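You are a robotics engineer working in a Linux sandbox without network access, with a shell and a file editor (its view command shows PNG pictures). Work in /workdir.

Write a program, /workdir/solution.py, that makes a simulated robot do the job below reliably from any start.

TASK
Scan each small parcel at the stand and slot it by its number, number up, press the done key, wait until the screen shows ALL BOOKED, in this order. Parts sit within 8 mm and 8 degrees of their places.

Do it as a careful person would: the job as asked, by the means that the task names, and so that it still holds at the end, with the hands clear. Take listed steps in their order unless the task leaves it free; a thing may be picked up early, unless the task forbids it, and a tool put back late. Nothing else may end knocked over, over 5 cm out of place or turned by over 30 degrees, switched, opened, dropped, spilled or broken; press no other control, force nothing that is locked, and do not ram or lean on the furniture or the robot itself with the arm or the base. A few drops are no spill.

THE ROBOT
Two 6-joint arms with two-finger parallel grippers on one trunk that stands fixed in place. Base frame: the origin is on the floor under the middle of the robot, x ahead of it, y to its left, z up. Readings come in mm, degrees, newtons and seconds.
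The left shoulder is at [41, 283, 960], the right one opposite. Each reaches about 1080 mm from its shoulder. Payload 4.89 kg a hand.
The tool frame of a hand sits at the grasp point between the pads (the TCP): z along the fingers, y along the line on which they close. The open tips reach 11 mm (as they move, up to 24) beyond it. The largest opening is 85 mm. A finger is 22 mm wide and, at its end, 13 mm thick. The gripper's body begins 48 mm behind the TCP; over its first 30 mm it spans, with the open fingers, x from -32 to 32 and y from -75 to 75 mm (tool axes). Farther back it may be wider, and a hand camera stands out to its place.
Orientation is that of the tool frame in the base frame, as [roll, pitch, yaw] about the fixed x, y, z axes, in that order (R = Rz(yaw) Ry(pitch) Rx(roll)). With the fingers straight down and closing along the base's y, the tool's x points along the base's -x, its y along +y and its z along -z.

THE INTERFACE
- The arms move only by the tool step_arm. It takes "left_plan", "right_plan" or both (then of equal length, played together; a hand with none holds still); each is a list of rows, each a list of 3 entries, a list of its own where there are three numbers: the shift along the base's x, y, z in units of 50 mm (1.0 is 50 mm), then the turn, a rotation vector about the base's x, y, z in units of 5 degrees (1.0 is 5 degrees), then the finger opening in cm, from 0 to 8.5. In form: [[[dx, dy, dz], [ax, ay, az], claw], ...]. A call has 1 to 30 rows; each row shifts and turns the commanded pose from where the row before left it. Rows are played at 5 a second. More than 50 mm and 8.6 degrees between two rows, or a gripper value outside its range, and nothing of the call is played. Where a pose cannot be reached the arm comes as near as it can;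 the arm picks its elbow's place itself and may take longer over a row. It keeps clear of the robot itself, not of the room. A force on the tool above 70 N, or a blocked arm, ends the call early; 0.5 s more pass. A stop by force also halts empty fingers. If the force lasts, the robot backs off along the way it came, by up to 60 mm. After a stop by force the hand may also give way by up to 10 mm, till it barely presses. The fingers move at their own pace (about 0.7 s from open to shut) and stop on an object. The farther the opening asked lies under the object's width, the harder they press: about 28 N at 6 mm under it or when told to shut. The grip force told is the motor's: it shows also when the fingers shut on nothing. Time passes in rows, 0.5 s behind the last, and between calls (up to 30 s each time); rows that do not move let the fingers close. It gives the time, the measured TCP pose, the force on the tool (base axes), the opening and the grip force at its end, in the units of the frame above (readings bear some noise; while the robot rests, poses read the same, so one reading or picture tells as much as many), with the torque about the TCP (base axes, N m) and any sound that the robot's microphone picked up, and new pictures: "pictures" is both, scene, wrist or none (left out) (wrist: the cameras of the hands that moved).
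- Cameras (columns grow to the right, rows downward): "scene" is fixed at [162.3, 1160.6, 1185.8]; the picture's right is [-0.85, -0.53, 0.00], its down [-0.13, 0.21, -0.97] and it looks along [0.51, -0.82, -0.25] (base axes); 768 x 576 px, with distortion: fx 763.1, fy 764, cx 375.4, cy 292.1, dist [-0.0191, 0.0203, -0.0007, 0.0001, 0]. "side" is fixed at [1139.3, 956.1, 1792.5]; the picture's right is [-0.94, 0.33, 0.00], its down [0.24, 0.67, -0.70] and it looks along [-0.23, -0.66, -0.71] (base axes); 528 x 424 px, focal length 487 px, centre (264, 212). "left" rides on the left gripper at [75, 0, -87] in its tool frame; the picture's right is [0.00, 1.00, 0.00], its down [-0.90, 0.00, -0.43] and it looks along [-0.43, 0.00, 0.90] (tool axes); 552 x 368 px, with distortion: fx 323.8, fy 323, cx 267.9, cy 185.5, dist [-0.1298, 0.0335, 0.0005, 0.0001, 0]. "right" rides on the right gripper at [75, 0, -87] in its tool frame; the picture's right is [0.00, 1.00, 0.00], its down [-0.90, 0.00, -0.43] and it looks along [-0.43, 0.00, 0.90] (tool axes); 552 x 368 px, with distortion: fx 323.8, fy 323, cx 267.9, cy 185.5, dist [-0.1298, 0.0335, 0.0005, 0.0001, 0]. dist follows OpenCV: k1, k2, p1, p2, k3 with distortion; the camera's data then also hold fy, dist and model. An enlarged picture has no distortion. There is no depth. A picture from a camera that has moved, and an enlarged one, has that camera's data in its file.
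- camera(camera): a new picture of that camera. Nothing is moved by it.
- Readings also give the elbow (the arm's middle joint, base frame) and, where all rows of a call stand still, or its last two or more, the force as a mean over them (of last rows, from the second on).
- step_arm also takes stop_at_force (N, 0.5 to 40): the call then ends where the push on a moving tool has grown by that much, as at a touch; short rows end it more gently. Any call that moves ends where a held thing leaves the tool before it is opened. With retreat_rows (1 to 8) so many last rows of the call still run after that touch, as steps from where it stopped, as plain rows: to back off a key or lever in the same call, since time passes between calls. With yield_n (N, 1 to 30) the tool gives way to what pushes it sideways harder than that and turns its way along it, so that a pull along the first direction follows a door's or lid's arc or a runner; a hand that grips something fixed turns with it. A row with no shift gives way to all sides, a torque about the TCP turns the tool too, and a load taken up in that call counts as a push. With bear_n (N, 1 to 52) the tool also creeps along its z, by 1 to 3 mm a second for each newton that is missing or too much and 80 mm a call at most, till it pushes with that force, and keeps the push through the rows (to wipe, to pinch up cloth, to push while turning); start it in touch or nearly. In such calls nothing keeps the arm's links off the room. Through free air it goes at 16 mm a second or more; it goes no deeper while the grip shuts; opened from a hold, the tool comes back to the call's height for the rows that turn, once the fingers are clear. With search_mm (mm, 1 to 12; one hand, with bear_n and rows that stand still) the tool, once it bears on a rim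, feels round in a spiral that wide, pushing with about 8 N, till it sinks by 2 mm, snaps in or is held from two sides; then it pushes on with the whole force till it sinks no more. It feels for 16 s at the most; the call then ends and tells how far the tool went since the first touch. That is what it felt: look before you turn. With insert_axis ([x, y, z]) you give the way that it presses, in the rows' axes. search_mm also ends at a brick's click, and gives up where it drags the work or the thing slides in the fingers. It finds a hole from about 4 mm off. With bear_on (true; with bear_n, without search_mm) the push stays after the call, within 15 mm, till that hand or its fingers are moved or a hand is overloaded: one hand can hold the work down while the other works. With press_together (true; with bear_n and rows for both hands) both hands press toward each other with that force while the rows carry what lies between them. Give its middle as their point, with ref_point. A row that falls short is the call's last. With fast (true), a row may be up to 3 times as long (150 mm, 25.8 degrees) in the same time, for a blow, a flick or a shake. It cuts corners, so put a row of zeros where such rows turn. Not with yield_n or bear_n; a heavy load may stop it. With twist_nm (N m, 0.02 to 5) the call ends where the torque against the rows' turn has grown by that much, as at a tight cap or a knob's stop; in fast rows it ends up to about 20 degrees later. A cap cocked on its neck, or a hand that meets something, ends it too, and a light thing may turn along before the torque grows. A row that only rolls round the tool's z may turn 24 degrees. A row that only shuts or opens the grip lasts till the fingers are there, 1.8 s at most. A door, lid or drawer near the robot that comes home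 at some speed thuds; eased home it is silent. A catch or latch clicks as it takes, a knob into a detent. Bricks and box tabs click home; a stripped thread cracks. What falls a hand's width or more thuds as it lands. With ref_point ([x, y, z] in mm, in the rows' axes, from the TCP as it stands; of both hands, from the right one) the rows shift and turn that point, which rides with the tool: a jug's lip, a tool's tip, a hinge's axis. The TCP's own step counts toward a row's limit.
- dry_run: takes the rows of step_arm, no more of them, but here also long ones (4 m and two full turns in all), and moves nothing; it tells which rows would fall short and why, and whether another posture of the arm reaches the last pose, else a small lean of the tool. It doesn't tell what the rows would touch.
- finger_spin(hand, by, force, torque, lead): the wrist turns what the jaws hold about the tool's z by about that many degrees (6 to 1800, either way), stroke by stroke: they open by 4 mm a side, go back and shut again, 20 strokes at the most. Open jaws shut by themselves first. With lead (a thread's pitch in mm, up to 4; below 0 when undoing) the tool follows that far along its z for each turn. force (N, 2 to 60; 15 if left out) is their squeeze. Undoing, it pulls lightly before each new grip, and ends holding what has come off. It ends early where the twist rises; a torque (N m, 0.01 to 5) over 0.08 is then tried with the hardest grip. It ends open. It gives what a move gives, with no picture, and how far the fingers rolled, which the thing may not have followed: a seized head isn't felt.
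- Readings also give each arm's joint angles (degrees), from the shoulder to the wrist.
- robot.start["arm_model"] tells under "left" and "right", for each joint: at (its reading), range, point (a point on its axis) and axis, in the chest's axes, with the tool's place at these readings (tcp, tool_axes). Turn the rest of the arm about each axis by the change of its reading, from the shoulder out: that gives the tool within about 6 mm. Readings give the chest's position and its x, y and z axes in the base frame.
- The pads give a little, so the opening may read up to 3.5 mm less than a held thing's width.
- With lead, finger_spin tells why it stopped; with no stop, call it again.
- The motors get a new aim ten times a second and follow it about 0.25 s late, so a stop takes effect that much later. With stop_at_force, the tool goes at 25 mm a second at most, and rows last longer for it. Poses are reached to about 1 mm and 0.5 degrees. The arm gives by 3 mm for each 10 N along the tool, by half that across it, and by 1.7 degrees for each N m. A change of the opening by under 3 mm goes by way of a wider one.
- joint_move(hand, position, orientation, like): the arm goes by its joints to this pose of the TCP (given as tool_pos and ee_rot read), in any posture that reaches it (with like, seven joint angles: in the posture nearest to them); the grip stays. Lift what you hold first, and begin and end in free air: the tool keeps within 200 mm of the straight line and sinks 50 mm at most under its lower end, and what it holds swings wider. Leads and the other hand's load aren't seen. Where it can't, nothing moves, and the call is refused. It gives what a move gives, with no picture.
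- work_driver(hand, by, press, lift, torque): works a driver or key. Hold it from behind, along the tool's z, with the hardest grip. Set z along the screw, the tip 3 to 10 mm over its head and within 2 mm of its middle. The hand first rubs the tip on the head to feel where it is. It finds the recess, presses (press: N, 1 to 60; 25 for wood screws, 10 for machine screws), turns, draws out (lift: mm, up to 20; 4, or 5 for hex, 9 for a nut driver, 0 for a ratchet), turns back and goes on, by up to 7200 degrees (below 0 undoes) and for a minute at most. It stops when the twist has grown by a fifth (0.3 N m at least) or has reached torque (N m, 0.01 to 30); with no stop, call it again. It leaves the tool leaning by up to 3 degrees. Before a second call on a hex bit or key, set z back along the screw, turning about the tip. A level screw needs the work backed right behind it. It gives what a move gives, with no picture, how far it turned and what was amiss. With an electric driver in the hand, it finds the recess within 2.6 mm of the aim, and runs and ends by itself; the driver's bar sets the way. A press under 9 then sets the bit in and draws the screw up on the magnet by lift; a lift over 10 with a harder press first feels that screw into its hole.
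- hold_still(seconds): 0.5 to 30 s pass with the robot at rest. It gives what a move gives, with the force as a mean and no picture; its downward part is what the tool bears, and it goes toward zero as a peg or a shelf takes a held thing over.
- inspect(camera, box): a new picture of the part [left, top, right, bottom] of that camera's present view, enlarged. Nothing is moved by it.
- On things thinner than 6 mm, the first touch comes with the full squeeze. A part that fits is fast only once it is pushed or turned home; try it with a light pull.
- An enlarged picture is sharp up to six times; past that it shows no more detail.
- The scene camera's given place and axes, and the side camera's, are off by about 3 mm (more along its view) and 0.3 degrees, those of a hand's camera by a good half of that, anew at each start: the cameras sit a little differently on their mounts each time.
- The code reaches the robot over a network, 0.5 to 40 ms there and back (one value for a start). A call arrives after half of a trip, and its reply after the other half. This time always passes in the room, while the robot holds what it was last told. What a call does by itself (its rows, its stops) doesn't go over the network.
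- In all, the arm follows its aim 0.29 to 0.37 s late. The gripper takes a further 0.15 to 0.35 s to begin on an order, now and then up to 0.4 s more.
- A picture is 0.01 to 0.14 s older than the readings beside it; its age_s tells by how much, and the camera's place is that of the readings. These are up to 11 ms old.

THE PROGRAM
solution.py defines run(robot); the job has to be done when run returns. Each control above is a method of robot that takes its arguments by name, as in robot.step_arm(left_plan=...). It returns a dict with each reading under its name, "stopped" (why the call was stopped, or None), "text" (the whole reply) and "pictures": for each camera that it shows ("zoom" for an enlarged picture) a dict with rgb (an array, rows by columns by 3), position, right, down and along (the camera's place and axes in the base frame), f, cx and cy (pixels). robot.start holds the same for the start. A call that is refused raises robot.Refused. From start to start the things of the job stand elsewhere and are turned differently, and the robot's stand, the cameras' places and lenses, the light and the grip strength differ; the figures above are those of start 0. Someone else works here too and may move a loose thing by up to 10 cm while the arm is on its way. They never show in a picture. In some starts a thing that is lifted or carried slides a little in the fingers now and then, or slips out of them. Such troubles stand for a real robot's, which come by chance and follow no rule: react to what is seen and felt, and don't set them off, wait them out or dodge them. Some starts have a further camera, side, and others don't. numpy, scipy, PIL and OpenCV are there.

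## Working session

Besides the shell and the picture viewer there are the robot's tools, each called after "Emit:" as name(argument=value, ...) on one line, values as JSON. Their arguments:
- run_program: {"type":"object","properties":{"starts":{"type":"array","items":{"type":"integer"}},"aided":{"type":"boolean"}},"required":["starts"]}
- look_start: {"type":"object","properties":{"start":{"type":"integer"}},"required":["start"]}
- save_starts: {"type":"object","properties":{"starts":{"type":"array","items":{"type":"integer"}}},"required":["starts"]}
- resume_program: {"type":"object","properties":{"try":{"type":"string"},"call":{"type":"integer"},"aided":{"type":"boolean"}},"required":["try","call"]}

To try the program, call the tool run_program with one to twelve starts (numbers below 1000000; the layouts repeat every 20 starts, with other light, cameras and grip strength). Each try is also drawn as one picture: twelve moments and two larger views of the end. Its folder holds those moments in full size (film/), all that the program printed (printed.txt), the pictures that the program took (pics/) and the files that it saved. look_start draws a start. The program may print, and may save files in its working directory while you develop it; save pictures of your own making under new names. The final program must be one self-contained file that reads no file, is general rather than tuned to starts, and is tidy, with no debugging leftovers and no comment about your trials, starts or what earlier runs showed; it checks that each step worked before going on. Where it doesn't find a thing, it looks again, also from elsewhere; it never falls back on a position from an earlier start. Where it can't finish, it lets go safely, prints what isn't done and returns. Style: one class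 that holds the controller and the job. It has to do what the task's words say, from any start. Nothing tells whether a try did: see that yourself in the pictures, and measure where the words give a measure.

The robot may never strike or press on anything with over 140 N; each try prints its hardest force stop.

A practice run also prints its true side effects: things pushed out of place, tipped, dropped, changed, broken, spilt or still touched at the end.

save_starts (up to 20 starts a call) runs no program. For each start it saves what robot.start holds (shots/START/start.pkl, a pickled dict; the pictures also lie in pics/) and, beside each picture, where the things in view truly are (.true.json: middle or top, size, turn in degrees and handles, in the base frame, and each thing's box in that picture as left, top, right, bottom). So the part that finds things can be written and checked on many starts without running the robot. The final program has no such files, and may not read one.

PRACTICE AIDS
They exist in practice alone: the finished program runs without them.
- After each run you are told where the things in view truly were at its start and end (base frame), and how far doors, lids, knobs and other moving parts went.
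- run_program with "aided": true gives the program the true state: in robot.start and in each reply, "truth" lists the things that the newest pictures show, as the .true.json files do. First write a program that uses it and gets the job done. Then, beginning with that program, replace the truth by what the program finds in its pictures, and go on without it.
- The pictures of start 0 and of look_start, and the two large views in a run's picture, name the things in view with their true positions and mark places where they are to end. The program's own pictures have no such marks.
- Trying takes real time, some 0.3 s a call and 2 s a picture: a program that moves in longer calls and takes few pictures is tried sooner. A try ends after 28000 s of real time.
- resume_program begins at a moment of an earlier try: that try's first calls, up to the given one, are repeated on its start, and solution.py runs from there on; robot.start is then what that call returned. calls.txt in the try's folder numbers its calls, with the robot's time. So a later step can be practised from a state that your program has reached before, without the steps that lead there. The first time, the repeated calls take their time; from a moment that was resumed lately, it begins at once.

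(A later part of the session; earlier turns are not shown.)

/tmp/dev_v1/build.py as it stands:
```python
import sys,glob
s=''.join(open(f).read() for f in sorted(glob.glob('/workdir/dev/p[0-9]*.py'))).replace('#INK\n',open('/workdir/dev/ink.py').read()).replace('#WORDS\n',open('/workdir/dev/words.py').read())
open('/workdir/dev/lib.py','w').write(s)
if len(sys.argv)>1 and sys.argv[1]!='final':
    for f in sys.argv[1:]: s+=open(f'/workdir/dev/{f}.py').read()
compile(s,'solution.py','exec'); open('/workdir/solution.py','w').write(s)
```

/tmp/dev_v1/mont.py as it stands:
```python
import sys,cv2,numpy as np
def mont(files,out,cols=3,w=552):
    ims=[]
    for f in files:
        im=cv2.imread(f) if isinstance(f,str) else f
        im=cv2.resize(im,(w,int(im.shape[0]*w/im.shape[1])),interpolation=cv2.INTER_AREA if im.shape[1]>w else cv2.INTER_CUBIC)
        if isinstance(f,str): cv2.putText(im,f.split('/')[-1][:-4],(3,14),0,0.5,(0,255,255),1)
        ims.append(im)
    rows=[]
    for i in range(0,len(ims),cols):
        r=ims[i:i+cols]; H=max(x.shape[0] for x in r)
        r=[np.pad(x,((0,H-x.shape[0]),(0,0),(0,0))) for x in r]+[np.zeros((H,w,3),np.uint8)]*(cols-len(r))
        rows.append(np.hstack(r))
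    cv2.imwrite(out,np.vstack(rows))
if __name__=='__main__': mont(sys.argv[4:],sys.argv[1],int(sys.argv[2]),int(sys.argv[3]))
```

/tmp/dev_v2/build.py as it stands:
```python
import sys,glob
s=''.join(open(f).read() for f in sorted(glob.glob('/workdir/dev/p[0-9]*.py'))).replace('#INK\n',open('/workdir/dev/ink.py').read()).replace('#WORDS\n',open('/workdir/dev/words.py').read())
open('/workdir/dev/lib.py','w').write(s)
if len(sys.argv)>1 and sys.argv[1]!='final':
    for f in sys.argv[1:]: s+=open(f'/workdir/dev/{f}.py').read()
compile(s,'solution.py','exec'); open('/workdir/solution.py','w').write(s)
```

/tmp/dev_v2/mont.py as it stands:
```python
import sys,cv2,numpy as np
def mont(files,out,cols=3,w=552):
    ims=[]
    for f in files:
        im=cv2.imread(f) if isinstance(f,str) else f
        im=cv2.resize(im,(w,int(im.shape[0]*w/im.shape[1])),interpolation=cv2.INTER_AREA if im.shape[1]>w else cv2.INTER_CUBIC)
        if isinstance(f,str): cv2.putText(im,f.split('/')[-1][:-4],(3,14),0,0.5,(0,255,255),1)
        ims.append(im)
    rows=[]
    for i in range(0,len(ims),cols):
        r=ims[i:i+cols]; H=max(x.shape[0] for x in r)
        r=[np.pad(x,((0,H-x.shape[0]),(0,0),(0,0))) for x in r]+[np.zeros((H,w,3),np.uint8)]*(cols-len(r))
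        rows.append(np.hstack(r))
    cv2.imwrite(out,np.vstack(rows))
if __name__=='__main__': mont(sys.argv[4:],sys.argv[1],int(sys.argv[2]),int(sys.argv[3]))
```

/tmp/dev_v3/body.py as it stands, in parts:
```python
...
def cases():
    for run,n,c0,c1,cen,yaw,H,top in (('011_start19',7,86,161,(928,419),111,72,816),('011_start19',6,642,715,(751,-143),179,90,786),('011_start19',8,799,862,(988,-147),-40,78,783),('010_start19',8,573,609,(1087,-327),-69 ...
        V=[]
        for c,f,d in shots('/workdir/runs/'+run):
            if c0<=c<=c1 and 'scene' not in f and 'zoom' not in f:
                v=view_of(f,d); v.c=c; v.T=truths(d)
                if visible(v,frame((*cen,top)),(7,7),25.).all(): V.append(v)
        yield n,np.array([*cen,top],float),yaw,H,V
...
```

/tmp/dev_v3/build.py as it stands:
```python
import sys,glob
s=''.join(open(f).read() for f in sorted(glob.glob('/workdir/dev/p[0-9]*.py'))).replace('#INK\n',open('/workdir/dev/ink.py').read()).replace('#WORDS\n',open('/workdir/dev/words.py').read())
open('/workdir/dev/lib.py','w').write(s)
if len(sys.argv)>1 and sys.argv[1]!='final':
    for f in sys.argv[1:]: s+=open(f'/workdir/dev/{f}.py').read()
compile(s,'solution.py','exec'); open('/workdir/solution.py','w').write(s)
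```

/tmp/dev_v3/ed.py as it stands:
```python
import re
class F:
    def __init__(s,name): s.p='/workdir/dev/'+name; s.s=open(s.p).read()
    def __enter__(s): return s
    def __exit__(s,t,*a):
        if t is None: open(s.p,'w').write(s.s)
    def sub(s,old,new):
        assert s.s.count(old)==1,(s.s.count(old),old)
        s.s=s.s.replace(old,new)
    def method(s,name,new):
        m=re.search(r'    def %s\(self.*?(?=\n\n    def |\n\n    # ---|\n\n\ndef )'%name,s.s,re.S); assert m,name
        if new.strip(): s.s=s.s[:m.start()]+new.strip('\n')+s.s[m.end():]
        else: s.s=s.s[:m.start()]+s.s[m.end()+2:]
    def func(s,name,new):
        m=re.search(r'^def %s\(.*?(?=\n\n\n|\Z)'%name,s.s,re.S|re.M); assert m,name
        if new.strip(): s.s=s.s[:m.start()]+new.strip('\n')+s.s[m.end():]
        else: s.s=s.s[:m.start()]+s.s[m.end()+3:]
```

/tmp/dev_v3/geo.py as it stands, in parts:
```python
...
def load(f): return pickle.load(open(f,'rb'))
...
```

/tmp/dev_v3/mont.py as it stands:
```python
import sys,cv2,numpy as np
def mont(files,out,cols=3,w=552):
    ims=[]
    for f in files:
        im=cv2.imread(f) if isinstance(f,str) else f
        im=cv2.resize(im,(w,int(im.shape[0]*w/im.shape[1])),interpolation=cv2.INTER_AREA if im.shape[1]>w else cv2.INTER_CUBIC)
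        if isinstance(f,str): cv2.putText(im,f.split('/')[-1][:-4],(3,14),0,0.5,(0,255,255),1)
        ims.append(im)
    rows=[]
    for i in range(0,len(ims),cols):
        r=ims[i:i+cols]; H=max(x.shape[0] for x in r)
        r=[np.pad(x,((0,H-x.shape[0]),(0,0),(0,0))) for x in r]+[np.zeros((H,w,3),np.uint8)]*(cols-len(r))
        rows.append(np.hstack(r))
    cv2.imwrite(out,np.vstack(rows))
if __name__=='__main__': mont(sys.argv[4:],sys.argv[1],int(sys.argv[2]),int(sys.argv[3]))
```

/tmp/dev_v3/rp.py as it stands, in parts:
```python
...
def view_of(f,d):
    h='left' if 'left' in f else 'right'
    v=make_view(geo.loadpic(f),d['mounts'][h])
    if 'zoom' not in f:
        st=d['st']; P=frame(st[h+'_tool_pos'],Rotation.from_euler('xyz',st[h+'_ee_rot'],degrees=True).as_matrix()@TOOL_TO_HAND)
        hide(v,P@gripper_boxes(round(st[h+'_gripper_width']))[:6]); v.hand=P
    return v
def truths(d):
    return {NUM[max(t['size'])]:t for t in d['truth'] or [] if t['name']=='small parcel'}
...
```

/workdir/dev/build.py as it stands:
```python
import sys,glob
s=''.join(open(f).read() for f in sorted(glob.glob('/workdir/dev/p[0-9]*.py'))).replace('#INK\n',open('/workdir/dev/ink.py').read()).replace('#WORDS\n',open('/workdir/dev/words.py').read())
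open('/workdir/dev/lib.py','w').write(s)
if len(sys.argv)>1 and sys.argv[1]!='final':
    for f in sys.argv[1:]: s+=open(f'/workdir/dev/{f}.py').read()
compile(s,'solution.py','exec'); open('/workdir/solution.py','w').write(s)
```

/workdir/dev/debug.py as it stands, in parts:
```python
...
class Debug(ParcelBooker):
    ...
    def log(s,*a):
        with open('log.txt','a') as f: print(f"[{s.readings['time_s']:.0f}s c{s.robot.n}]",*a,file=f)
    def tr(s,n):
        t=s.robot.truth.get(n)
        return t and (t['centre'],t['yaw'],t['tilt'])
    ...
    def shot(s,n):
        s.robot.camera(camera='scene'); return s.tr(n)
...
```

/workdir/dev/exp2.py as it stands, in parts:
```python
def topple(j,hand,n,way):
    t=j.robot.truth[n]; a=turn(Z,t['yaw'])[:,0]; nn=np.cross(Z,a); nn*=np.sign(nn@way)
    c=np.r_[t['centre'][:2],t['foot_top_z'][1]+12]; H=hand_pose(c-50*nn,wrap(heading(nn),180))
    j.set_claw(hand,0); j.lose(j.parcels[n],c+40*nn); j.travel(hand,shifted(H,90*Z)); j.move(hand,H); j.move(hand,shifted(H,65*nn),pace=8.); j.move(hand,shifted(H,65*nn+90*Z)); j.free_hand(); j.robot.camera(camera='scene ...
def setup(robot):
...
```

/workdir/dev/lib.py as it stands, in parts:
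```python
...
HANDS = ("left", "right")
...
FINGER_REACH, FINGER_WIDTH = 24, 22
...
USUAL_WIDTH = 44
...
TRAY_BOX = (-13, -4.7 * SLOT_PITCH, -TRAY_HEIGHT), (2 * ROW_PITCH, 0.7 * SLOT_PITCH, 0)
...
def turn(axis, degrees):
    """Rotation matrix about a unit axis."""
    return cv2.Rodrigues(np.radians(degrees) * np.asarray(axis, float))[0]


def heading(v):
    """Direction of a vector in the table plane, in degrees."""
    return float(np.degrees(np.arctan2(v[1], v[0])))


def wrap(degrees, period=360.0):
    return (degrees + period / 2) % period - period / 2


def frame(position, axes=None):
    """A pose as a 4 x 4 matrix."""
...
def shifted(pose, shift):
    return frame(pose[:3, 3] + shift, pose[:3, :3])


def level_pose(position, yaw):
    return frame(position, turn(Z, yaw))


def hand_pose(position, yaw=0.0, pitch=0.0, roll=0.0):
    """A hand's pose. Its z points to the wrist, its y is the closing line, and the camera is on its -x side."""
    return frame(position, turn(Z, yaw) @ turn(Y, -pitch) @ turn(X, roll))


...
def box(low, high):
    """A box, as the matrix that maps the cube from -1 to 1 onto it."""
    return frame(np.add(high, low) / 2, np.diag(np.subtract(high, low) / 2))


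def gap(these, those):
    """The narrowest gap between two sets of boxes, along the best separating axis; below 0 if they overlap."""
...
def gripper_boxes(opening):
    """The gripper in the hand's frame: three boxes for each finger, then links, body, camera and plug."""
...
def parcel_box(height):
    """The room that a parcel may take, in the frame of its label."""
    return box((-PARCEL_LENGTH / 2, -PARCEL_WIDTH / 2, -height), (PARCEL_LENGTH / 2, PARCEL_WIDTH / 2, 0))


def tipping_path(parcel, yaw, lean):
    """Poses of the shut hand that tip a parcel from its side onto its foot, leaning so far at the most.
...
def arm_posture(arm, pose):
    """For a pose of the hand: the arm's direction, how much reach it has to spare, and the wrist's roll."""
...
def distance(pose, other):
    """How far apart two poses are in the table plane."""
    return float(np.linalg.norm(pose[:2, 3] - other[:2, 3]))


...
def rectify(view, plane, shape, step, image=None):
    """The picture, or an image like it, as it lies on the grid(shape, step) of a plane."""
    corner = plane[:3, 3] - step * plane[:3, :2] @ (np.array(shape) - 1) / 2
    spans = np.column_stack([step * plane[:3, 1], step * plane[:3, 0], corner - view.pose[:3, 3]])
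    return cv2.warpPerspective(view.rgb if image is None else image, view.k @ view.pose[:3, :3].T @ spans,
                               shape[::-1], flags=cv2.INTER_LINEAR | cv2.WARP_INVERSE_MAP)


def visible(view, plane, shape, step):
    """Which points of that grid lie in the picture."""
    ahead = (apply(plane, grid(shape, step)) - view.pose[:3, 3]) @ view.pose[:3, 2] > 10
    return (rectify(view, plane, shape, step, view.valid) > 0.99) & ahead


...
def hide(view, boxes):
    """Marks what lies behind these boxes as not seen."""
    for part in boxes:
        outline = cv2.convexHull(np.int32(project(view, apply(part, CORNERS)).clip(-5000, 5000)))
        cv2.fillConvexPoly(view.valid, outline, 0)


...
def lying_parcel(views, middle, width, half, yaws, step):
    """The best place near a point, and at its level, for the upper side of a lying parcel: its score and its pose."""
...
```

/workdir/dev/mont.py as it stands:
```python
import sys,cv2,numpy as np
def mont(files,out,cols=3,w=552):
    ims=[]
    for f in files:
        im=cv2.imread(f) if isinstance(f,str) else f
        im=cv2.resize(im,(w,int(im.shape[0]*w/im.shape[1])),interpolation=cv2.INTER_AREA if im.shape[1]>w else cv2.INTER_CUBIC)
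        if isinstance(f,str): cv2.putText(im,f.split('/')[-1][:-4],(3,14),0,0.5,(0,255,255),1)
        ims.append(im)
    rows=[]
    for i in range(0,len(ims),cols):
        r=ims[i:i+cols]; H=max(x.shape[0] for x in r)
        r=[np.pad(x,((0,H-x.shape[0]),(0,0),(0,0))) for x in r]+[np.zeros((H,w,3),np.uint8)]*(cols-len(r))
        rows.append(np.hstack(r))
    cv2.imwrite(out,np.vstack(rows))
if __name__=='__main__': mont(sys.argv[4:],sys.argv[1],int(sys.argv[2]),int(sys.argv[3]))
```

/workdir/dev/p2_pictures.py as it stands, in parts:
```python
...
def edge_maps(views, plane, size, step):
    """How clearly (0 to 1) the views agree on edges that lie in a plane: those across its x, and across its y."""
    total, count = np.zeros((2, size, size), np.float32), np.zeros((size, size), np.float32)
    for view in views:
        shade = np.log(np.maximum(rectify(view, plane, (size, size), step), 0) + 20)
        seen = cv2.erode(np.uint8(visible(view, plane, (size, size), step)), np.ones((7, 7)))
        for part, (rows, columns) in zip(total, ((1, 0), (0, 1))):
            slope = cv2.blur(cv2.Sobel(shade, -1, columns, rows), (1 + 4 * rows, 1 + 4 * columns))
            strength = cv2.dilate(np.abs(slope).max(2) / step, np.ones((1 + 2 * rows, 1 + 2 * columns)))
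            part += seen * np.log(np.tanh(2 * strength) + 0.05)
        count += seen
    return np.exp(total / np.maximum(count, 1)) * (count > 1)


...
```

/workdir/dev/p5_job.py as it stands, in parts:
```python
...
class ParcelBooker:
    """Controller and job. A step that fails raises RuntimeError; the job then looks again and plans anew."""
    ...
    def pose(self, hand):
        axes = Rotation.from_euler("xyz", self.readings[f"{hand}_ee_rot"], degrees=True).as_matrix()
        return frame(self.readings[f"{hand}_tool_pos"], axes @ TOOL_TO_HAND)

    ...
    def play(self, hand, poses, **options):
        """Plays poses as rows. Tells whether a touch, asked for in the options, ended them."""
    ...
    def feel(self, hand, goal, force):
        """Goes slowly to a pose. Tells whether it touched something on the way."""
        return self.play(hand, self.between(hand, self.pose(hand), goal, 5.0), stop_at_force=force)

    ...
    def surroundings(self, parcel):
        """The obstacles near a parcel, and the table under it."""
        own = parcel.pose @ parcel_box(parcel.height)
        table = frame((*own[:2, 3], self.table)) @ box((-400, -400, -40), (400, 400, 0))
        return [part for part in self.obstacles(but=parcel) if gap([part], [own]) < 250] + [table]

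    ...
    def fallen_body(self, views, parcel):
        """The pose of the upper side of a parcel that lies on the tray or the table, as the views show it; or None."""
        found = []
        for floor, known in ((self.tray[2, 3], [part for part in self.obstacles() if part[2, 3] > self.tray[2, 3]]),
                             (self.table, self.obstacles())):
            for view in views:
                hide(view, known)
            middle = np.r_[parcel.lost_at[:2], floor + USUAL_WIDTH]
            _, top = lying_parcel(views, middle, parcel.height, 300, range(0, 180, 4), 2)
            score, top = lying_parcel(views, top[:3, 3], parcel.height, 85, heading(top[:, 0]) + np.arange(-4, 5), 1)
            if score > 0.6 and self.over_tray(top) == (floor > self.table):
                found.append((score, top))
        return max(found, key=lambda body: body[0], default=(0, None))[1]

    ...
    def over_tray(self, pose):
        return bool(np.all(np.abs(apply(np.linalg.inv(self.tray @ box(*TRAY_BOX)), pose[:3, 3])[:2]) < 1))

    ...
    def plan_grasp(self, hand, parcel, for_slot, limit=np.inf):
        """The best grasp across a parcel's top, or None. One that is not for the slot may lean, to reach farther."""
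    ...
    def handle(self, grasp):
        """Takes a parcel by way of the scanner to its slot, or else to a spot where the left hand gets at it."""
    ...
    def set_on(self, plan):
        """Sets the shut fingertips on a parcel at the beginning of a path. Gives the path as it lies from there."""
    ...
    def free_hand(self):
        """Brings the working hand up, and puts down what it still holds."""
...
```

```bash
cd /workdir; grep -n "camera\|inspect" runs/018_start19/calls.txt | head -30 | cut -c1-60 | tr '\n' ';'; ls runs/018_start19/*.pkl | head -30 | xargs -n1 basename | tr '\n' ' '; ls runs/018_start19/pics/*.png | xargs -n1 basename | sort -n | head -32 | tr '\n' ' '
```

```text
3:3 3.2 s camera;5:5 5.8 s camera;7:7 9.1 s camera;9:9 11.7 s camera;11:11 14.7 s camera;13:13 17.3 s camera;15:15 20.2 s camera;17:17 22.8 s camera;19:19 24.8 s camera;21:21 27.3 s camera;24:24 33.8 s camera;26:26 38.2 s camera;28:28 43.5 s camera;30:30 48.5 s camera;32:32 53.5 s camera;34:34 58.4 s camera;36:36 62.6 s camera;38:38 67.4 s camera;40:40 69.4 s camera;42:42 72.0 s camera;44:44 75.3 s camera;47:47 84.1 s camera;54:54 94.8 s camera;58:58 102.6 s inspect;60:60 104.2 s inspect;64:64 109.4 s inspect;67:67 114.7 s camera;68:68 114.7 s camera;73:73 121.1 s camera;75:75 124.7 s camera;c001.pkl c004.pkl c006.pkl c008.pkl c011.pkl c013.pkl c015.pkl c017.pkl c019.pkl c021.pkl c023.pkl c025.pkl c027.pkl c038.pkl c040.pkl c042.pkl c044.pkl c046.pkl c048.pkl c050.pkl c052.pkl c054.pkl c056.pkl c058.pkl c060.pkl c063.pkl c065.pkl c067.pkl c069.pkl c071.pkl 926_scene.png 929_right.png 931_right.png 933_right.png 936_left.png 938_left.png 940_left.png 942_left.png 944_left.png 946_left.png 948_left.png 950_left.png 953_left.png 964_scene.png 966_left.png 968_left.png 970_left.png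 972_left.png 974_left.png 976_left.png 978_left.png 980_left.png 982_left.png 984_left.png 986_left.png 989_left.png 991_left.png 993_left.png 996_left.png 998_left.png 1000_left.png 1002_left.png 
```

```bash
cd /workdir; python3 dev/mont.py pics/m.png 4 400 $(for n in 936 938 940 942 944 946 948 950 953 966 968 970 972 974 976; do echo runs/018_start19/pics/${n}_left.png; done) runs/018_start19/pics/964_scene.png
```

```text
(no output)
```

View /workdir/pics/m.png

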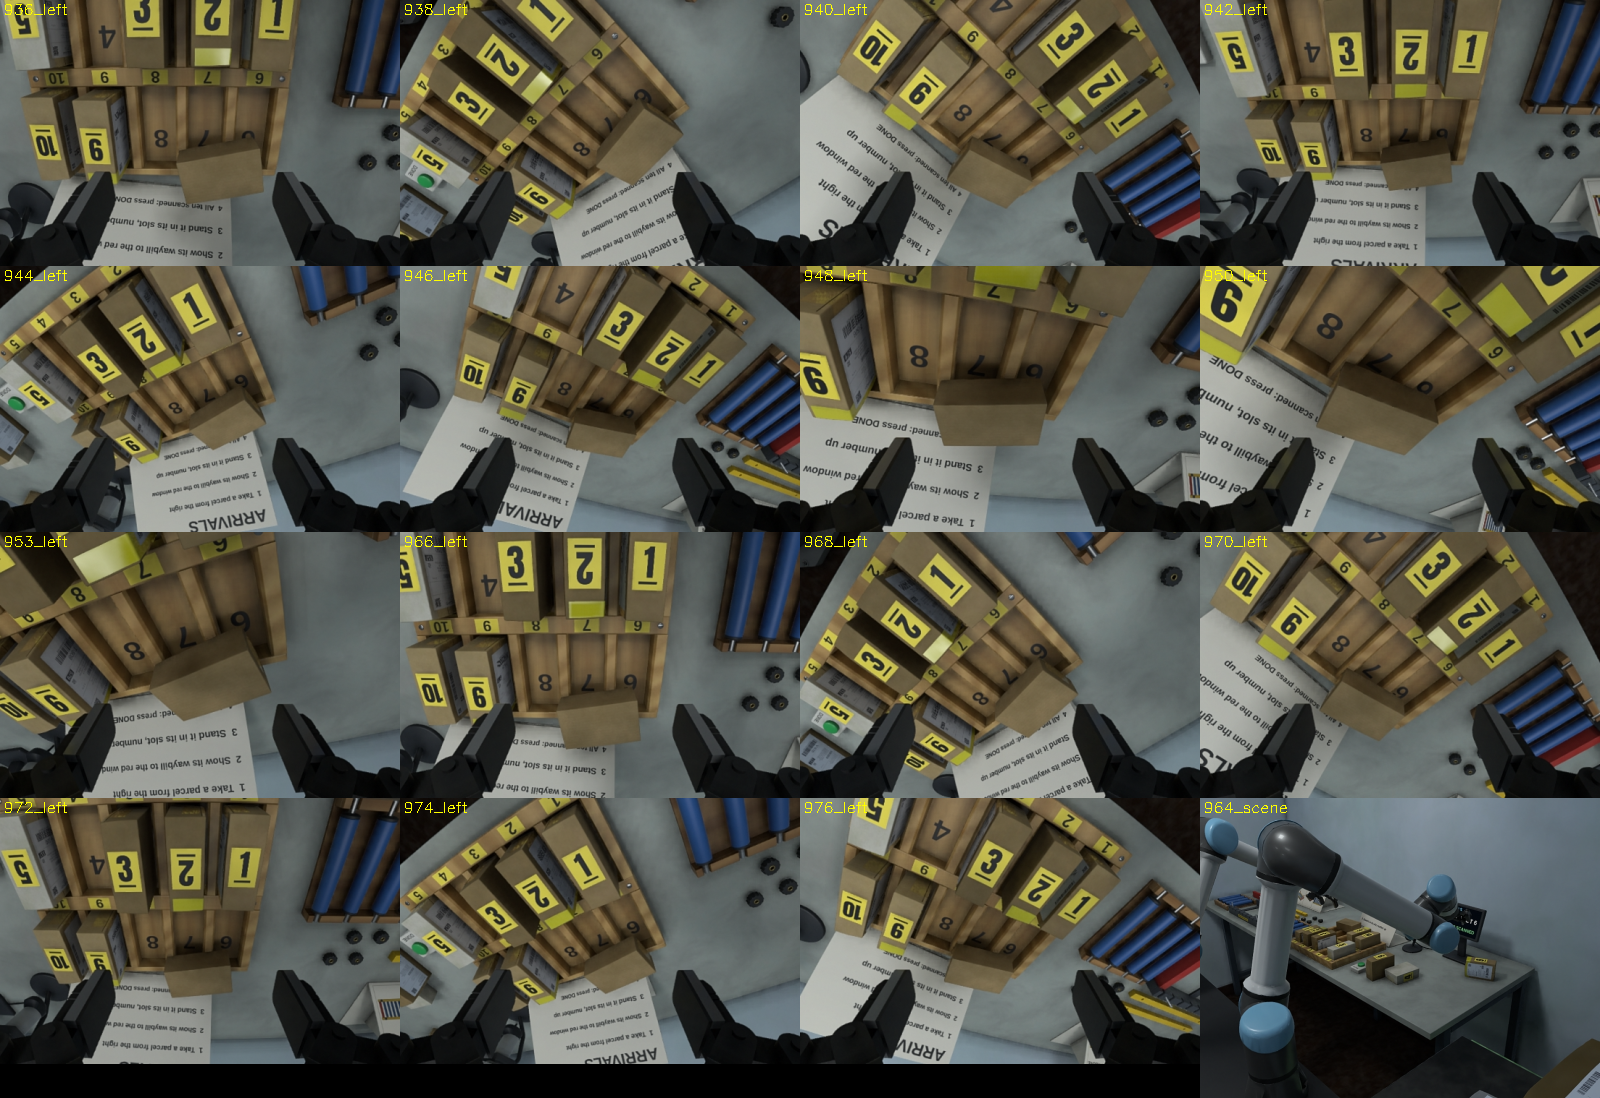

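```bash
cd /workdir; cat > dev/rp2.py <<'EOF'
import sys; sys.path.insert(0,'/workdir/dev')
from rp import *
def shots2(run):
    "resumed runs: pictures after the resume, paired with the pickles"
    ps=sorted(glob.glob(run+'/c*.pkl'))
    fs=sorted(glob.glob(run+'/pics/*.png'),key=lambda f:int(f.split('/')[-1].split('_')[0]))[-len(ps):]
    for p,f in zip(ps,fs): yield int(p[-7:-4]),f,pickle.load(open(p,'rb'))
EOF
cat > /tmp/b.py <<'EOF'
import sys,time; sys.path.insert(0,'/workdir/dev')
from rp2 import *
S=list(shots2('/workdir/runs/018_start19'))
for c0,c1 in ((11,21),(40,50)):
    V=[view_of(f,d) for c,f,d in S if c0<=c<=c1]; d=[d for c,f,d in S if c==c0][0]; print([f[-12:] for c,f,d in S if c0<=c<=c1])
    T=truths(d); known=[level_pose(t['centre'][:2]+[t['foot_top_z'][1]],t['yaw'])@parcel_box(t['size'][2]) for t in T.values() if t['tilt']<2]
    for floor,kn in ((774,known),(740,known+[d['tray']@box(*TRAY_BOX)])):
        for v in V: hide(v,kn)
        t=time.time(); s,top=lying_parcel(V,np.array([860,405,floor+44.]),72,300,range(0,180,4),2); print(floor,'%.2f'%s,top[:3,3],heading(top[:,0]),time.time()-t)
        s,top=lying_parcel(V,top[:3,3],72,85,heading(top[:,0])+np.arange(-4,5),1); print('  %.2f'%s,top[:3,3],heading(top[:,0]))
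EOF
python3 /tmp/b.py
```

```text
['936_left.png', '938_left.png', '940_left.png', '942_left.png', '944_left.png', '946_left.png']
774 0.84 [923.5 419.2 818. ] 100.0 7.390284776687622
  0.80 [922.9 419.6 818. ] 102.0
740 0.70 [752.8 632.3 784. ] 136.0 7.615340948104858
  0.69 [753.3 665.6 784. ] 139.0
['966_left.png', '968_left.png', '970_left.png', '972_left.png', '974_left.png', '976_left.png']
774 0.81 [930.1 416.3 818. ] 100.0 6.6070075035095215
  0.76 [929.5 416.8 818. ] 98.0
740 0.69 [748.3 644.1 784. ] 48.00000000000001 6.54997992515564
  0.71 [709.2 671.  784. ] 44.00000000000001
```

```bash
cd /workdir; cat > /tmp/b.py <<'EOF'
import sys,time,copy; sys.path.insert(0,'/workdir/dev')
from rp2 import *
import lib, body
cv2.setNumThreads(1)
def em(gain,sel):
  def edge_maps(views, plane, size, step):
    total, count = np.zeros((2, size, size), np.float32), np.zeros((size, size), np.float32)
    for view in views:
        shade = np.log(np.maximum(rectify(view, plane, (size, size), step), 0) + 20)
        seen = cv2.erode(np.uint8(visible(view, plane, (size, size), step)), np.ones((7, 7)))
        slopes = cv2.Sobel(shade, -1, 0, 1), cv2.Sobel(shade, -1, 1, 0)
        for part, (across, along), line in zip(total, (slopes, slopes[::-1]), ((5, 1), (1, 5))):
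            strength = (np.abs(cv2.blur(across, line)) - sel*np.abs(cv2.blur(along, line))).max(2).clip(0) / step
            strength = cv2.dilate(strength, np.ones(np.minimum(line, 3)))
            part += seen * np.log(np.tanh(gain * strength) + 0.05)
        count += seen
    return np.exp(total / np.maximum(count, 1)) * (count > 1)
  return edge_maps
C=[]
S=list(shots2('/workdir/runs/018_start19'))
for c0,c1,cen,yaw in ((11,21,(926,420,816),102),(40,50,(933,417,816),99)):
    V=[view_of(f,d) for c,f,d in S if c0<=c<=c1]; d=[d for c,f,d in S if c==c0][0]
    C.append((7,np.array(cen,float),yaw,72,V,truths(d),d['tray']))
for n,cen,yaw,H,V in body.cases(): C.append((n,cen,yaw,H,V[:6],V[0].T,d['tray']))
def job(a):
    (gain,sel),(n,cen,yaw,H,V,T,tray)=a
    lib.edge_maps=em(gain,sel); V=copy.deepcopy(V)
    known=[level_pose(t['centre'][:2]+[t['foot_top_z'][1]],t['yaw'])@parcel_box(t['size'][2]) for k,t in T.items() if t['tilt']<2 and k!=n]
    out=''
    for floor,kn in ((774,known),(740,known+[tray@box(*TRAY_BOX)])):
        for v in V: hide(v,kn)
        if abs(floor+44-cen[2])<10:
            s,top=lying_parcel(V,np.r_[cen[:2],floor+44.],H,85,yaw+np.arange(-6,7),1); out+=' true %.2f (%.0f,%.0f)'%(s,distance(top,frame(cen)),wrap(heading(top[:,0])-yaw,180))
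            s,top=lying_parcel(V,np.r_[cen[:2],floor+44.],H,110,range(0,180,4),2); out+=' coarse %.2f (%.0f)'%(s,distance(top,frame(cen)))
        W=copy.deepcopy(V)
        for v in W: hide(v,[level_pose(cen,yaw)@box((-62,-H/2,-44),(62,H/2,0))])
        s,top=lying_parcel(W,np.r_[cen[:2]-(60,0),floor+44.],H,300,range(0,180,4),2); out+=' false%d %.2f'%(floor,s)
    return (gain,sel),n,len(V),out
from multiprocessing import Pool
with Pool() as p:
    for r in p.map(job,[(g,c) for g in ((2,0),(4,1),(4,2),(8,2)) for c in C],1): print(*r)
EOF
nproc; time python3 /tmp/b.py
```

```text
2
(2, 0) 7 6  true 0.81 (3,-2) coarse 0.86 (3) false774 0.72 false740 0.71
(2, 0) 7 6  true 0.75 (4,-1) coarse 0.79 (3) false774 0.81 false740 0.69
(2, 0) 7 2  true 0.90 (5,0) coarse 0.87 (5) false774 0.58 false740 0.66
(2, 0) 6 3  false774 0.45 true 0.92 (1,1) coarse 0.92 (7) false740 0.43
(2, 0) 8 4  false774 0.61 true 0.91 (4,0) coarse 0.87 (4) false740 0.83
(2, 0) 8 2  false774 0.44 true 0.77 (1,-1) coarse 0.75 (4) false740 0.43
(4, 1) 7 6  true 0.77 (4,-1) coarse 0.94 (3) false774 0.52 false740 0.46
(4, 1) 7 6  true 0.72 (4,-2) coarse 0.90 (5) false774 0.71 false740 0.47
(4, 1) 7 2  true 0.88 (4,-1) coarse 0.95 (3) false774 0.58 false740 0.42
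(4, 1) 6 3  false774 0.45 true 0.98 (2,0) coarse 0.99 (1) false740 0.48
(4, 1) 8 4  false774 0.59 true 1.01 (3,0) coarse 0.99 (1) false740 0.97
(4, 1) 8 2  false774 0.48 true 0.95 (3,0) coarse 0.93 (4) false740 0.49
(4, 2) 7 6  true 0.68 (5,-3) coarse 0.84 (3) false774 0.45 false740 0.43
(4, 2) 7 6  true 0.61 (4,-2) coarse 0.79 (5) false774 0.60 false740 0.42
(4, 2) 7 2  true 0.76 (4,-1) coarse 0.84 (5) false774 0.55 false740 0.39
(4, 2) 6 3  false774 0.36 true 0.96 (2,0) coarse 0.97 (1) false740 0.39
(4, 2) 8 4  false774 0.53 true 0.98 (3,0) coarse 0.96 (1) false740 0.93
(4, 2) 8 2  false774 0.39 true 0.92 (4,0) coarse 0.89 (3) false740 0.39
(8, 2) 7 6  true 0.78 (5,-3) coarse 0.92 (5) false774 0.52 false740 0.46
(8, 2) 7 6  true 0.68 (4,-2) coarse 0.86 (5) false774 0.65 false740 0.44
(8, 2) 7 2  true 0.80 (5,-1) coarse 0.93 (5) false774 0.58 false740 0.41
(8, 2) 6 3  false774 0.44 true 0.99 (2,0) coarse 1.02 (1) false740 0.53
(8, 2) 8 4  false774 0.62 true 1.03 (2,0) coarse 1.03 (1) false740 1.00
(8, 2) 8 2  false774 0.52 true 1.02 (3,0) coarse 1.02 (3) false740 0.51
real	2m24.649s
user	4m38.787s
sys	0m2.011s
```

```bash
cd /workdir/dev; cat > /tmp/e3.py <<'EOF'
import sys; sys.path.insert(0,'/workdir/dev')
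from ed import F
with F('p2_pictures.py') as f:
    f.sub('''        for part, (rows, columns) in zip(total, ((1, 0), (0, 1))):
            slope = cv2.blur(cv2.Sobel(shade, -1, columns, rows), (1 + 4 * rows, 1 + 4 * columns))
            strength = cv2.dilate(np.abs(slope).max(2) / step, np.ones((1 + 2 * rows, 1 + 2 * columns)))
            part += seen * np.log(np.tanh(2 * strength) + 0.05)
''','''        slopes = cv2.Sobel(shade, -1, 0, 1), cv2.Sobel(shade, -1, 1, 0)
        for part, (across, along), line in zip(total, (slopes, slopes[::-1]), ((5, 1), (1, 5))):
            strength = (np.abs(cv2.blur(across, line)) - np.abs(cv2.blur(along, line))).max(2).clip(0) / step
            part += seen * np.log(np.tanh(4 * cv2.dilate(strength, np.ones(np.minimum(line, 3)))) + 0.05)
''')
with F('p5_job.py') as f:
    f.sub('''            _, top = lying_parcel(views, middle, parcel.height, 300, range(0, 180, 4), 2)
            score, top = lying_parcel(views, top[:3, 3], parcel.height, 85, heading(top[:, 0]) + np.arange(-4, 5), 1)
            if score > 0.6 and self.over_tray(top) == (floor > self.table):
''','''            score, top = lying_parcel(views, middle, parcel.height, 300, range(0, 180, 4), 2)
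            _, top = lying_parcel(views, top[:3, 3], parcel.height, 85, heading(top[:, 0]) + np.arange(-4, 5), 1)
            if score > 0.72 and self.over_tray(top) == (floor > self.table):
''')
EOF
python3 /tmp/e3.py
cat > exp3.py <<'EOF'

def true_label(j,n,facing):
    t=j.robot.truth[n]; a=turn(Z,t['yaw'])[:,0]; nn=np.cross(Z,a); nn*=np.sign(nn@facing)
    return frame(np.array(t['centre'])+nn*t['size'][2]/2,np.column_stack([a,np.cross(nn,a),nn]))
def trial(j,hand,n,facing,lean,force=8,e=0,wait=4,late=((-12,0,-14),(-38,0,0),(-50,0,50))):
    p=j.parcels[n]; p.pose=true_label(j,n,facing); nn=p.pose[:3,2]; c0=np.array(j.tr(n)[0])
    paths=[[shifted(q,e*nn) for q in tipping_path(p,y,lean)] for y in (0,180)]
    path=min(paths,key=lambda P:abs(arm_posture(j.arms[hand],P[0])[2]))
    path=j.set_on(SimpleNamespace(hand=hand,parcel=p,path=path)); out=[]
    def note():
        t=j.shot(n); F=np.array(j.readings[hand+'_ft_force']); out.append('[th %d dn %.0f F %.1f %.1f]'%(90-t[2],(t[0]-c0)@nn,F@nn,F[2]))
    j.play(hand,path[:1]*wait+path[1:-3],bear_n=force,bear_on=True)
    drift=(j.pose(hand)-path[-4])[:3,3]; out.append('drift %.1f %.1f'%(drift@nn,drift[2])); note()
    for s in late:
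        if ParcelBooker.feel(j,hand,shifted(path[-4],drift+s[0]*nn+s[2]*Z),15): out.append('STOP')
        note()
    j.free_hand(); j.log(dict(lean=lean,force=force,e=e),*out)
    return j.tr(n)[2]<10
def run(robot):
    j=setup(robot)
    try:
        j.free_spot=lambda h: level_pose((720,-370,j.table),0)
        j.parcels[4].pose=true_label(j,4,-Y); j.handle(j.plan_grasp('right',j.parcels[6],False))
        for kw in (dict(lean=45),dict(lean=32),dict(lean=20),dict(lean=45,e=-5),dict(lean=45,e=5),dict(lean=32,force=12),dict(lean=20,force=5),dict(lean=20,e=5)):
            if trial(j,'left',4,-Y,**kw): topple(j,'right',4,-Y)
    except Exception: j.log('CRASH',traceback.format_exc()[-500:])
    print(''.join(l for l in open('log.txt') if 'screen' not in l and 'hold ' not in l))
EOF
python3 build.py debug state exp2 exp3
```

```text
(no output)
```

Emit:
resume_program(try="runs/011_start19", call=861, aided=true)

```text
start 19: the program ran to its end; ended at 1645 s after 98 calls; force stops 0; side effects: none; picture: runs/019_start19/film.png
truly, at the start (base frame, mm): small parcel middle [715.0, -25.0, 776.0], turned -144.0 degrees; small parcel middle [782.0, -132.0, 783.0], turned 179.0 degrees; small parcel middle [710.0, -204.0, 780.0], turned 170.0 degrees; small parcel middle [717.0, -284.0, 777.0], turned -177.0 degrees; small parcel middle [723.0, -366.0, 784.0], turned -11.0 degrees; small parcel middle [920.0, -19.0, 781.0], turned -159.0 degrees; small parcel middle [955.0, -117.0, 778.0], turned 9.0 degrees; small parcel middle [866.0, -210.0, 785.0], turned 180.0 degrees; small parcel middle [885.0, -280.0, 782.0], turned 2.0 degrees; small parcel middle [1006.0, -356.0, 779.0], turned -71.0 degrees; done key middle [723.0, 60.0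, 764.0], slid to -0.0 (shut 0.0, open 3.0); arrivals screen middle [1125.0, -170.0, 870.0], turned -90.0 degrees
truly, at the end (base frame, mm): small parcel middle [926.0, 420.0, 795.0], turned 102.0 degrees; small parcel middle [716.0, 398.0, 789.0], turned 180.0 degrees; small parcel middle [869.0, 187.0, 786.0], turned 179.0 degrees; small parcel middle [714.0, 187.0, 783.0], turned -180.0 degrees; small parcel middle [718.0, 327.0, 790.0], turned 0.0 degrees; small parcel middle [873.0, 256.0, 787.0], turned 179.0 degrees; small parcel middle [717.0, 467.0, 784.0], turned -1.0 degrees; small parcel middle [719.0, -371.0, 785.0], turned -180.0 degrees; small parcel middle [790.0, -164.0, 761.0], turned -8.0 degrees; small parcel middle [1036.0, -342.0, 779.0], turned -65.0 degrees; done key middle [723.0, 60.0, 764.0], slid to -0.0 (shut 0.0, open 3.0); arrivals screen middle [1125.0, -170.0, 870.0], turned -90.0 degrees; track roller middle [735.0, 616.0, 766.0], turned -90.0 degrees; track roller middle [735.0, 672.0, 766.0], turned -90.0 degrees; track roller middle [735.0, 728.0, 766.0], turned -90.0 degrees; roller holder middle [735.0, 700.0, 755.0], turned -90.0 degrees
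truly, parts that move: done key slides from 0 (shut) to 3 (open) mm: -0 at the start, -0 to -0 on the way, -0 at the end
[1458s c1] HANDLE 6 right relay cost 0.0 room 10.5 open 66 tilt 0 way 0.0 [  0.  -0. -14.] [743. -43. 816.]
[1465s c4]   approach: update [ 0.5 -0.1  1.7] error [ 0.5 -0.1  1.7] room 10.5 open 66
[1507s c28]   touch [-0.6 -0.1 10.7]
[1523s c38] {'lean': 45, 'force': 8, 'e': 0} drift -1.5 -1.2 [th 46 dn -28 F -3.0 8.6] [th 90 dn -48 F -0.8 0.0] [th 90 dn -48 F 0.5 -0.7] [th 90 dn -48 F 0.8 -0.3]
[1558s c53]   touch [ 0.2  0.7 10.9]
[1573s c63] {'lean': 32, 'force': 8, 'e': 0} drift -0.4 -2.3 [th 45 dn -27 F -3.2 9.6] [th 90 dn -48 F -0.6 0.2] [th 90 dn -48 F -1.0 0.5] [th 90 dn -48 F -0.2 -0.1]
[1606s c77]   touch [-1.1  0.  10.6]
[1622s c87] {'lean': 20, 'force': 8, 'e': 0} drift -0.9 -1.5 [th 44 dn -26 F -3.5 7.9] [th 90 dn -49 F 0.0 -0.2] [th 90 dn -49 F -0.1 0.4] [th 90 dn -49 F 0.2 -0.5]
[1645s c98] CRASH ^^^^^^^^
  File "solution.py", line 1763, in trial
    path=j.set_on(SimpleNamespace(hand=hand,parcel=p,path=path)); out=[]
  File "solution.py", line 1499, in set_on
    self.travel(hand, above)
    ~~~~~~~~~~~^^^^^^^^^^^^^
  File "solution.py", line 932, in travel
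    self.go_round(hand, goal)
    ~~~~~~~~~~~~~^^^^^^^^^^^^
  File "solution.py", line 903, in go_round
    raise RuntimeError(f"the {hand} hand has no clear way to its goal")
RuntimeError: the left hand has no clear way to its goal
```

```bash
cd /workdir/dev; cat > exp4.py <<'EOF'

def run(robot):
    j=setup(robot)
    try:
        j.parcels[4].pose=true_label(j,4,-Y); p=j.parcels[7]; p.pose=true_label(j,7,X); near=j.surroundings(p)
        for lean,yaw in itertools.product((45,32,20),(0,180)):
            path=tipping_path(p,yaw,lean)
            j.log(lean,yaw,[round(gap(q@gripper_boxes(0),near)) for q in path[:1]+path[-4:]],[np.round(arm_posture(j.arms['left'],q)[1:]) for q in (path[0],path[-4])])
        for kw in (dict(lean=20),dict(lean=20,e=-5),dict(lean=32,e=-5)):
            if trial(j,'left',7,X,**kw): break
    except Exception: j.log('CRASH',traceback.format_exc()[-500:])
    print(''.join(l for l in open('log.txt') if 'screen' not in l and 'hold ' not in l))
EOF
sed -i "s/t=j.shot(n); F=/j.robot.camera(camera=hand); t=j.shot(n); F=/" exp3.py
python3 build.py debug state exp2 exp3 exp4
```

```text
(no output)
```

Emit:
resume_program(try="runs/011_start19", call=861, aided=true)

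```text
start 19: the program ran to its end; ended at 1487 s after 20 calls; force stops 0; side effects: none; picture: runs/020_start19/film.png
truly, at the start (base frame, mm): small parcel middle [715.0, -25.0, 776.0], turned -144.0 degrees; small parcel middle [782.0, -132.0, 783.0], turned 179.0 degrees; small parcel middle [710.0, -204.0, 780.0], turned 170.0 degrees; small parcel middle [717.0, -284.0, 777.0], turned -177.0 degrees; small parcel middle [723.0, -366.0, 784.0], turned -11.0 degrees; small parcel middle [920.0, -19.0, 781.0], turned -159.0 degrees; small parcel middle [955.0, -117.0, 778.0], turned 9.0 degrees; small parcel middle [866.0, -210.0, 785.0], turned 180.0 degrees; small parcel middle [885.0, -280.0, 782.0], turned 2.0 degrees; small parcel middle [1006.0, -356.0, 779.0], turned -71.0 degrees; done key middle [723.0, 60.0, 764.0], slid to -0.0 (shut 0.0, open 3.0); arrivals screen middle [1125.0, -170.0, 870.0], turned -90.0 degrees
truly, at the end (base frame, mm): small parcel middle [887.0, 412.0, 810.0], turned 102.0 degrees; small parcel middle [716.0, 398.0, 789.0], turned 180.0 degrees; small parcel middle [869.0, 187.0, 786.0], turned 179.0 degrees; small parcel middle [714.0, 187.0, 783.0], turned -180.0 degrees; small parcel middle [718.0, 327.0, 790.0], turned 0.0 degrees; small parcel middle [873.0, 256.0, 787.0], turned 179.0 degrees; small parcel middle [717.0, 467.0, 784.0], turned -1.0 degrees; small parcel middle [743.0, -43.0, 785.0], turned 173.0 degrees; small parcel middle [798.0, -118.0, 761.0], turned -7.0 degrees; small parcel middle [1036.0, -342.0, 779.0], turned -65.0 degrees; done key middle [723.0, 60.0, 764.0], slid to -0.0 (shut 0.0, open 3.0); arrivals screen middle [1125.0, -170.0, 870.0], turned -90.0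 degrees; track roller middle [735.0, 616.0, 766.0], turned -90.0 degrees; arrivals notice middle [1056.0, 291.0, 834.0], turned -96.0 degrees; track roller middle [735.0, 672.0, 766.0], turned -90.0 degrees; roller holder middle [735.0, 700.0, 755.0], turned -90.0 degrees
truly, parts that move: done key slides from 0 (shut) to 3 (open) mm: -0 at the start, -0 to -0 on the way, -0 at the end
[1458s c1] 45 0 [41, -19, -21, -13, 29] [array([78.,  3.]), array([277.,   3.])]
[1458s c1] 45 180 [41, 11, -7, 2, 35] [array([  78., -177.]), array([ 277., -177.])]
[1458s c1] 32 0 [41, 15, 2, 12, 34] [array([78.,  3.]), array([246.,   3.])]
[1458s c1] 32 180 [41, 27, 9, 12, 34] [array([  78., -177.]), array([ 246., -177.])]
[1458s c1] 20 0 [41, 35, 21, 20, 32] [array([78.,  3.]), array([204.,   4.])]
[1458s c1] 20 180 [41, 35, 21, 20, 32] [array([  78., -177.]), array([ 204., -176.])]
[1471s c6]   touch [ 0.8  0.7 10.8]
[1486s c20] {'lean': 20, 'force': 8, 'e': 0} drift -0.2 0.6 [th 47 dn -27 F -3.6 7.8] [th 90 dn -40 F -0.5 0.7] [th 90 dn -40 F -0.5 -0.1] [th 90 dn -40 F 0.1 0.3]
```

```bash
cd /workdir/dev; cat > exp3.py <<'EOF'

def true_label(j,n,facing):
    t=j.robot.truth[n]; a=turn(Z,t['yaw'])[:,0]; nn=np.cross(Z,a); nn*=np.sign(nn@facing)
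    return frame(np.array(t['centre'])+nn*t['size'][2]/2,np.column_stack([a,np.cross(nn,a),nn]))
def tpath(parcel,yaw,lean,upto,at):
    outward, up = parcel.pose[:3, 2], parcel.pose[:3, 1] * np.sign(parcel.pose[2, 1])
    edge = frame(parcel.pose[:3, 3] - parcel.height * outward - USUAL_WIDTH / 2 * up, np.column_stack([outward, np.cross(up, outward), up]))
    return [edge @ hand_pose(0, 0, angle) @ hand_pose((at, 0, USUAL_WIDTH), 0, min(0, lean - angle)) @ hand_pose((-FINGER_WIDTH / 2, 0, FINGER_REACH), yaw) for angle in np.arange(0, upto+1, 2.5)]
def trial(j,n,facing,lean,force=8,e=0,wait=4,upto=45,push=(-12,-14),at=20):
    p=j.parcels[n]; p.pose=true_label(j,n,facing); nn=p.pose[:3,2]; c0=np.array(j.tr(n)[0])
    paths=[(h,[shifted(q,e*nn) for q in tpath(p,y,lean,upto,at)]) for y in (0,180) for h in HANDS]
    hand,path=max(paths,key=lambda P:min(arm_posture(j.arms[P[0]],q)[1] for q in P[1])-abs(arm_posture(j.arms[P[0]],P[1][0])[2])/5)
    path=j.set_on(SimpleNamespace(hand=hand,parcel=p,path=path)); out=[]
    def note():
        t=j.shot(n); F=np.array(j.readings[hand+'_ft_force']); out.append('[th %d dn %.0f F %.1f %.1f]'%(90-t[2],(t[0]-c0)@nn,F@nn,F[2]))
    j.play(hand,path[:1]*wait+path[1:],bear_n=force,bear_on=True)
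    drift=(j.pose(hand)-path[-1])[:3,3]; out.append('drift %.1f %.1f'%(drift@nn,drift[2])); note()
    for i,s in enumerate((push,(push[0]-26,push[1]+14),(push[0]-38,50))):
        if ParcelBooker.feel(j,hand,shifted(path[-1],drift+s[0]*nn+s[1]*Z),15): out.append('STOP')
        if i!=1: note()
    j.free_hand(); j.log(hand[0],lean,force,'e',e,upto,push,*out)
    return j.tr(n)[2]<10
def run(robot):
    j=setup(robot)
    try:
        j.free_spot=lambda h: level_pose((1000,-500,j.table),0) if 0 else level_pose((690,-440,j.table),0)
        j.parcels[4].pose=true_label(j,4,-Y); j.handle(j.plan_grasp('right',j.parcels[6],False))
        for kw in (dict(upto=45,push=(-12,-14)),dict(upto=52.5,push=(-5,-13)),dict(upto=60,push=(-2,-8))):
          for lean,e in itertools.product((20,40),(-6,6)):
            if trial(j,4,-Y,lean=lean,e=e,**kw):
                if j.tr(4)[0][1]<-200:
                    p=j.parcels[4]; t=j.robot.truth[4]; p.pose=level_pose(t['centre'][:2]+[t['foot_top_z'][1]],t['yaw'])
                    j.free_spot=lambda h: level_pose((760,-90,j.table),0); j.handle(j.plan_grasp('right',p,False)); j.shot(4)
                topple(j,'right',4,-Y)
    except Exception: j.log('CRASH',traceback.format_exc()[-500:])
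    print(''.join(l for l in open('log.txt') if 'drift' in l or 'CRASH' in l or 'Error' in l or 'TROUBLE' in l))
EOF
python3 build.py debug state exp2 exp3
```

```text
(no output)
```

Emit:
resume_program(try="runs/011_start19", call=861, aided=true)

```text
start 19: the program ran to its end; ended at 1949 s after 284 calls; force stops 0; side effects: none; picture: runs/021_start19/film.png
truly, at the start (base frame, mm): small parcel middle [715.0, -25.0, 776.0], turned -144.0 degrees; small parcel middle [782.0, -132.0, 783.0], turned 179.0 degrees; small parcel middle [710.0, -204.0, 780.0], turned 170.0 degrees; small parcel middle [717.0, -284.0, 777.0], turned -177.0 degrees; small parcel middle [723.0, -366.0, 784.0], turned -11.0 degrees; small parcel middle [920.0, -19.0, 781.0], turned -159.0 degrees; small parcel middle [955.0, -117.0, 778.0], turned 9.0 degrees; small parcel middle [866.0, -210.0, 785.0], turned 180.0 degrees; small parcel middle [885.0, -280.0, 782.0], turned 2.0 degrees; small parcel middle [1006.0, -356.0, 779.0], turned -71.0 degrees; done key middle [723.0, 60.0, 764.0], slid to -0.0 (shut 0.0, open 3.0); arrivals screen middle [1125.0, -170.0, 870.0], turned -90.0 degrees
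truly, at the end (base frame, mm): small parcel middle [926.0, 420.0, 795.0], turned 102.0 degrees; small parcel middle [716.0, 398.0, 789.0], turned 180.0 degrees; small parcel middle [869.0, 187.0, 786.0], turned 179.0 degrees; small parcel middle [714.0, 187.0, 783.0], turned -180.0 degrees; small parcel middle [718.0, 327.0, 790.0], turned 0.0 degrees; small parcel middle [873.0, 256.0, 787.0], turned 179.0 degrees; small parcel middle [717.0, 467.0, 784.0], turned -1.0 degrees; small parcel middle [689.0, -439.0, 785.0], turned -180.0 degrees; small parcel middle [759.0, -154.0, 761.0], turned 0.0 degrees; small parcel middle [1036.0, -342.0, 779.0], turned -65.0 degrees; done key middle [723.0, 60.0, 764.0], slid to -0.0 (shut 0.0, open 3.0); arrivals screen middle [1125.0, -170.0, 870.0], turned -90.0 degrees; track roller middle [735.0, 616.0, 766.0], turned -90.0 degrees; track roller middle [735.0, 672.0, 766.0], turned -90.0 degrees; track roller middle [735.0, 728.0, 766.0], turned -90.0 degrees; roller holder middle [735.0, 700.0, 755.0], turned -90.0 degrees
truly, parts that move: done key slides from 0 (shut) to 3 (open) mm: -0 at the start, -0 to -0 on the way, -0 at the end
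[1515s c34] r 20 8 e -6 45 (-12, -14) drift 0.4 -6.1 [th 45 dn -28 F -2.8 6.1] [th 90 dn -54 F 0.2 0.2] [th 90 dn -54 F 0.3 0.2]
[1552s c56] r 20 8 e 6 45 (-12, -14) drift -1.3 0.2 [th 34 dn -20 F -0.8 8.5] [th 90 dn -44 F -0.3 -0.5] [th 90 dn -44 F -0.1 -0.1]
[1596s c80] l 40 8 e -6 45 (-12, -14) drift -0.3 -6.4 [th 48 dn -29 F -4.5 6.1] [th 90 dn -52 F 0.4 0.3] [th 90 dn -52 F -0.0 -0.6]
[1634s c101] r 40 8 e 6 45 (-12, -14) drift -1.1 0.7 [th 41 dn -23 F -1.9 7.3] [th 90 dn -45 F -0.1 -0.1] [th 90 dn -45 F 0.4 -0.7]
[1671s c122] r 20 8 e -6 52.5 (-5, -13) drift 1.2 -10.1 [th 60 dn -36 F -1.3 0.7] [th 90 dn -52 F 0.5 -0.2] [th 90 dn -52 F -0.4 0.3]
[1710s c145] r 20 8 e 6 52.5 (-5, -13) drift -2.1 0.4 [th 44 dn -28 F -3.3 7.6] [th 76 dn -38 F -0.2 0.6] [th 90 dn -46 F 0.3 -0.3]
[1747s c168] r 40 8 e -6 52.5 (-5, -13) drift 3.2 -10.6 [th 0 dn 6 F 0.1 0.4] [th 0 dn 6 F 0.3 0.8] [th 0 dn 6 F -0.7 -0.1]
[1772s c181] r 40 8 e 6 52.5 (-5, -13) drift -2.1 0.9 [th 50 dn -30 F -4.5 9.6] [th 90 dn -38 F -1.4 0.0] [th 90 dn -38 F -0.1 0.5]
[1817s c205] r 20 8 e -6 60 (-2, -8) drift 4.6 -18.1 [th 0 dn 7 F 0.5 -0.3] [th 0 dn 7 F 0.1 -0.1] [th 0 dn 7 F 0.3 -0.5]
[1842s c218] r 20 8 e 6 60 (-2, -8) drift -1.5 1.1 [th 51 dn -33 F -4.9 6.9] [th 90 dn -46 F -0.7 -0.8] [th 90 dn -47 F -0.7 -0.3]
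[1881s c242] r 40 8 e -6 60 (-2, -8) drift 9.1 -17.6 [th 0 dn 6 F 0.4 0.8] [th 0 dn 6 F 1.4 8.5] [th 0 dn 6 F -0.9 -0.2]
[1906s c255] r 40 8 e 6 60 (-2, -8) drift 0.2 -2.9 [th 66 dn -36 F 0.2 0.2] [th 90 dn -45 F -1.0 -0.9] [th 90 dn -45 F 0.3 0.0]
```

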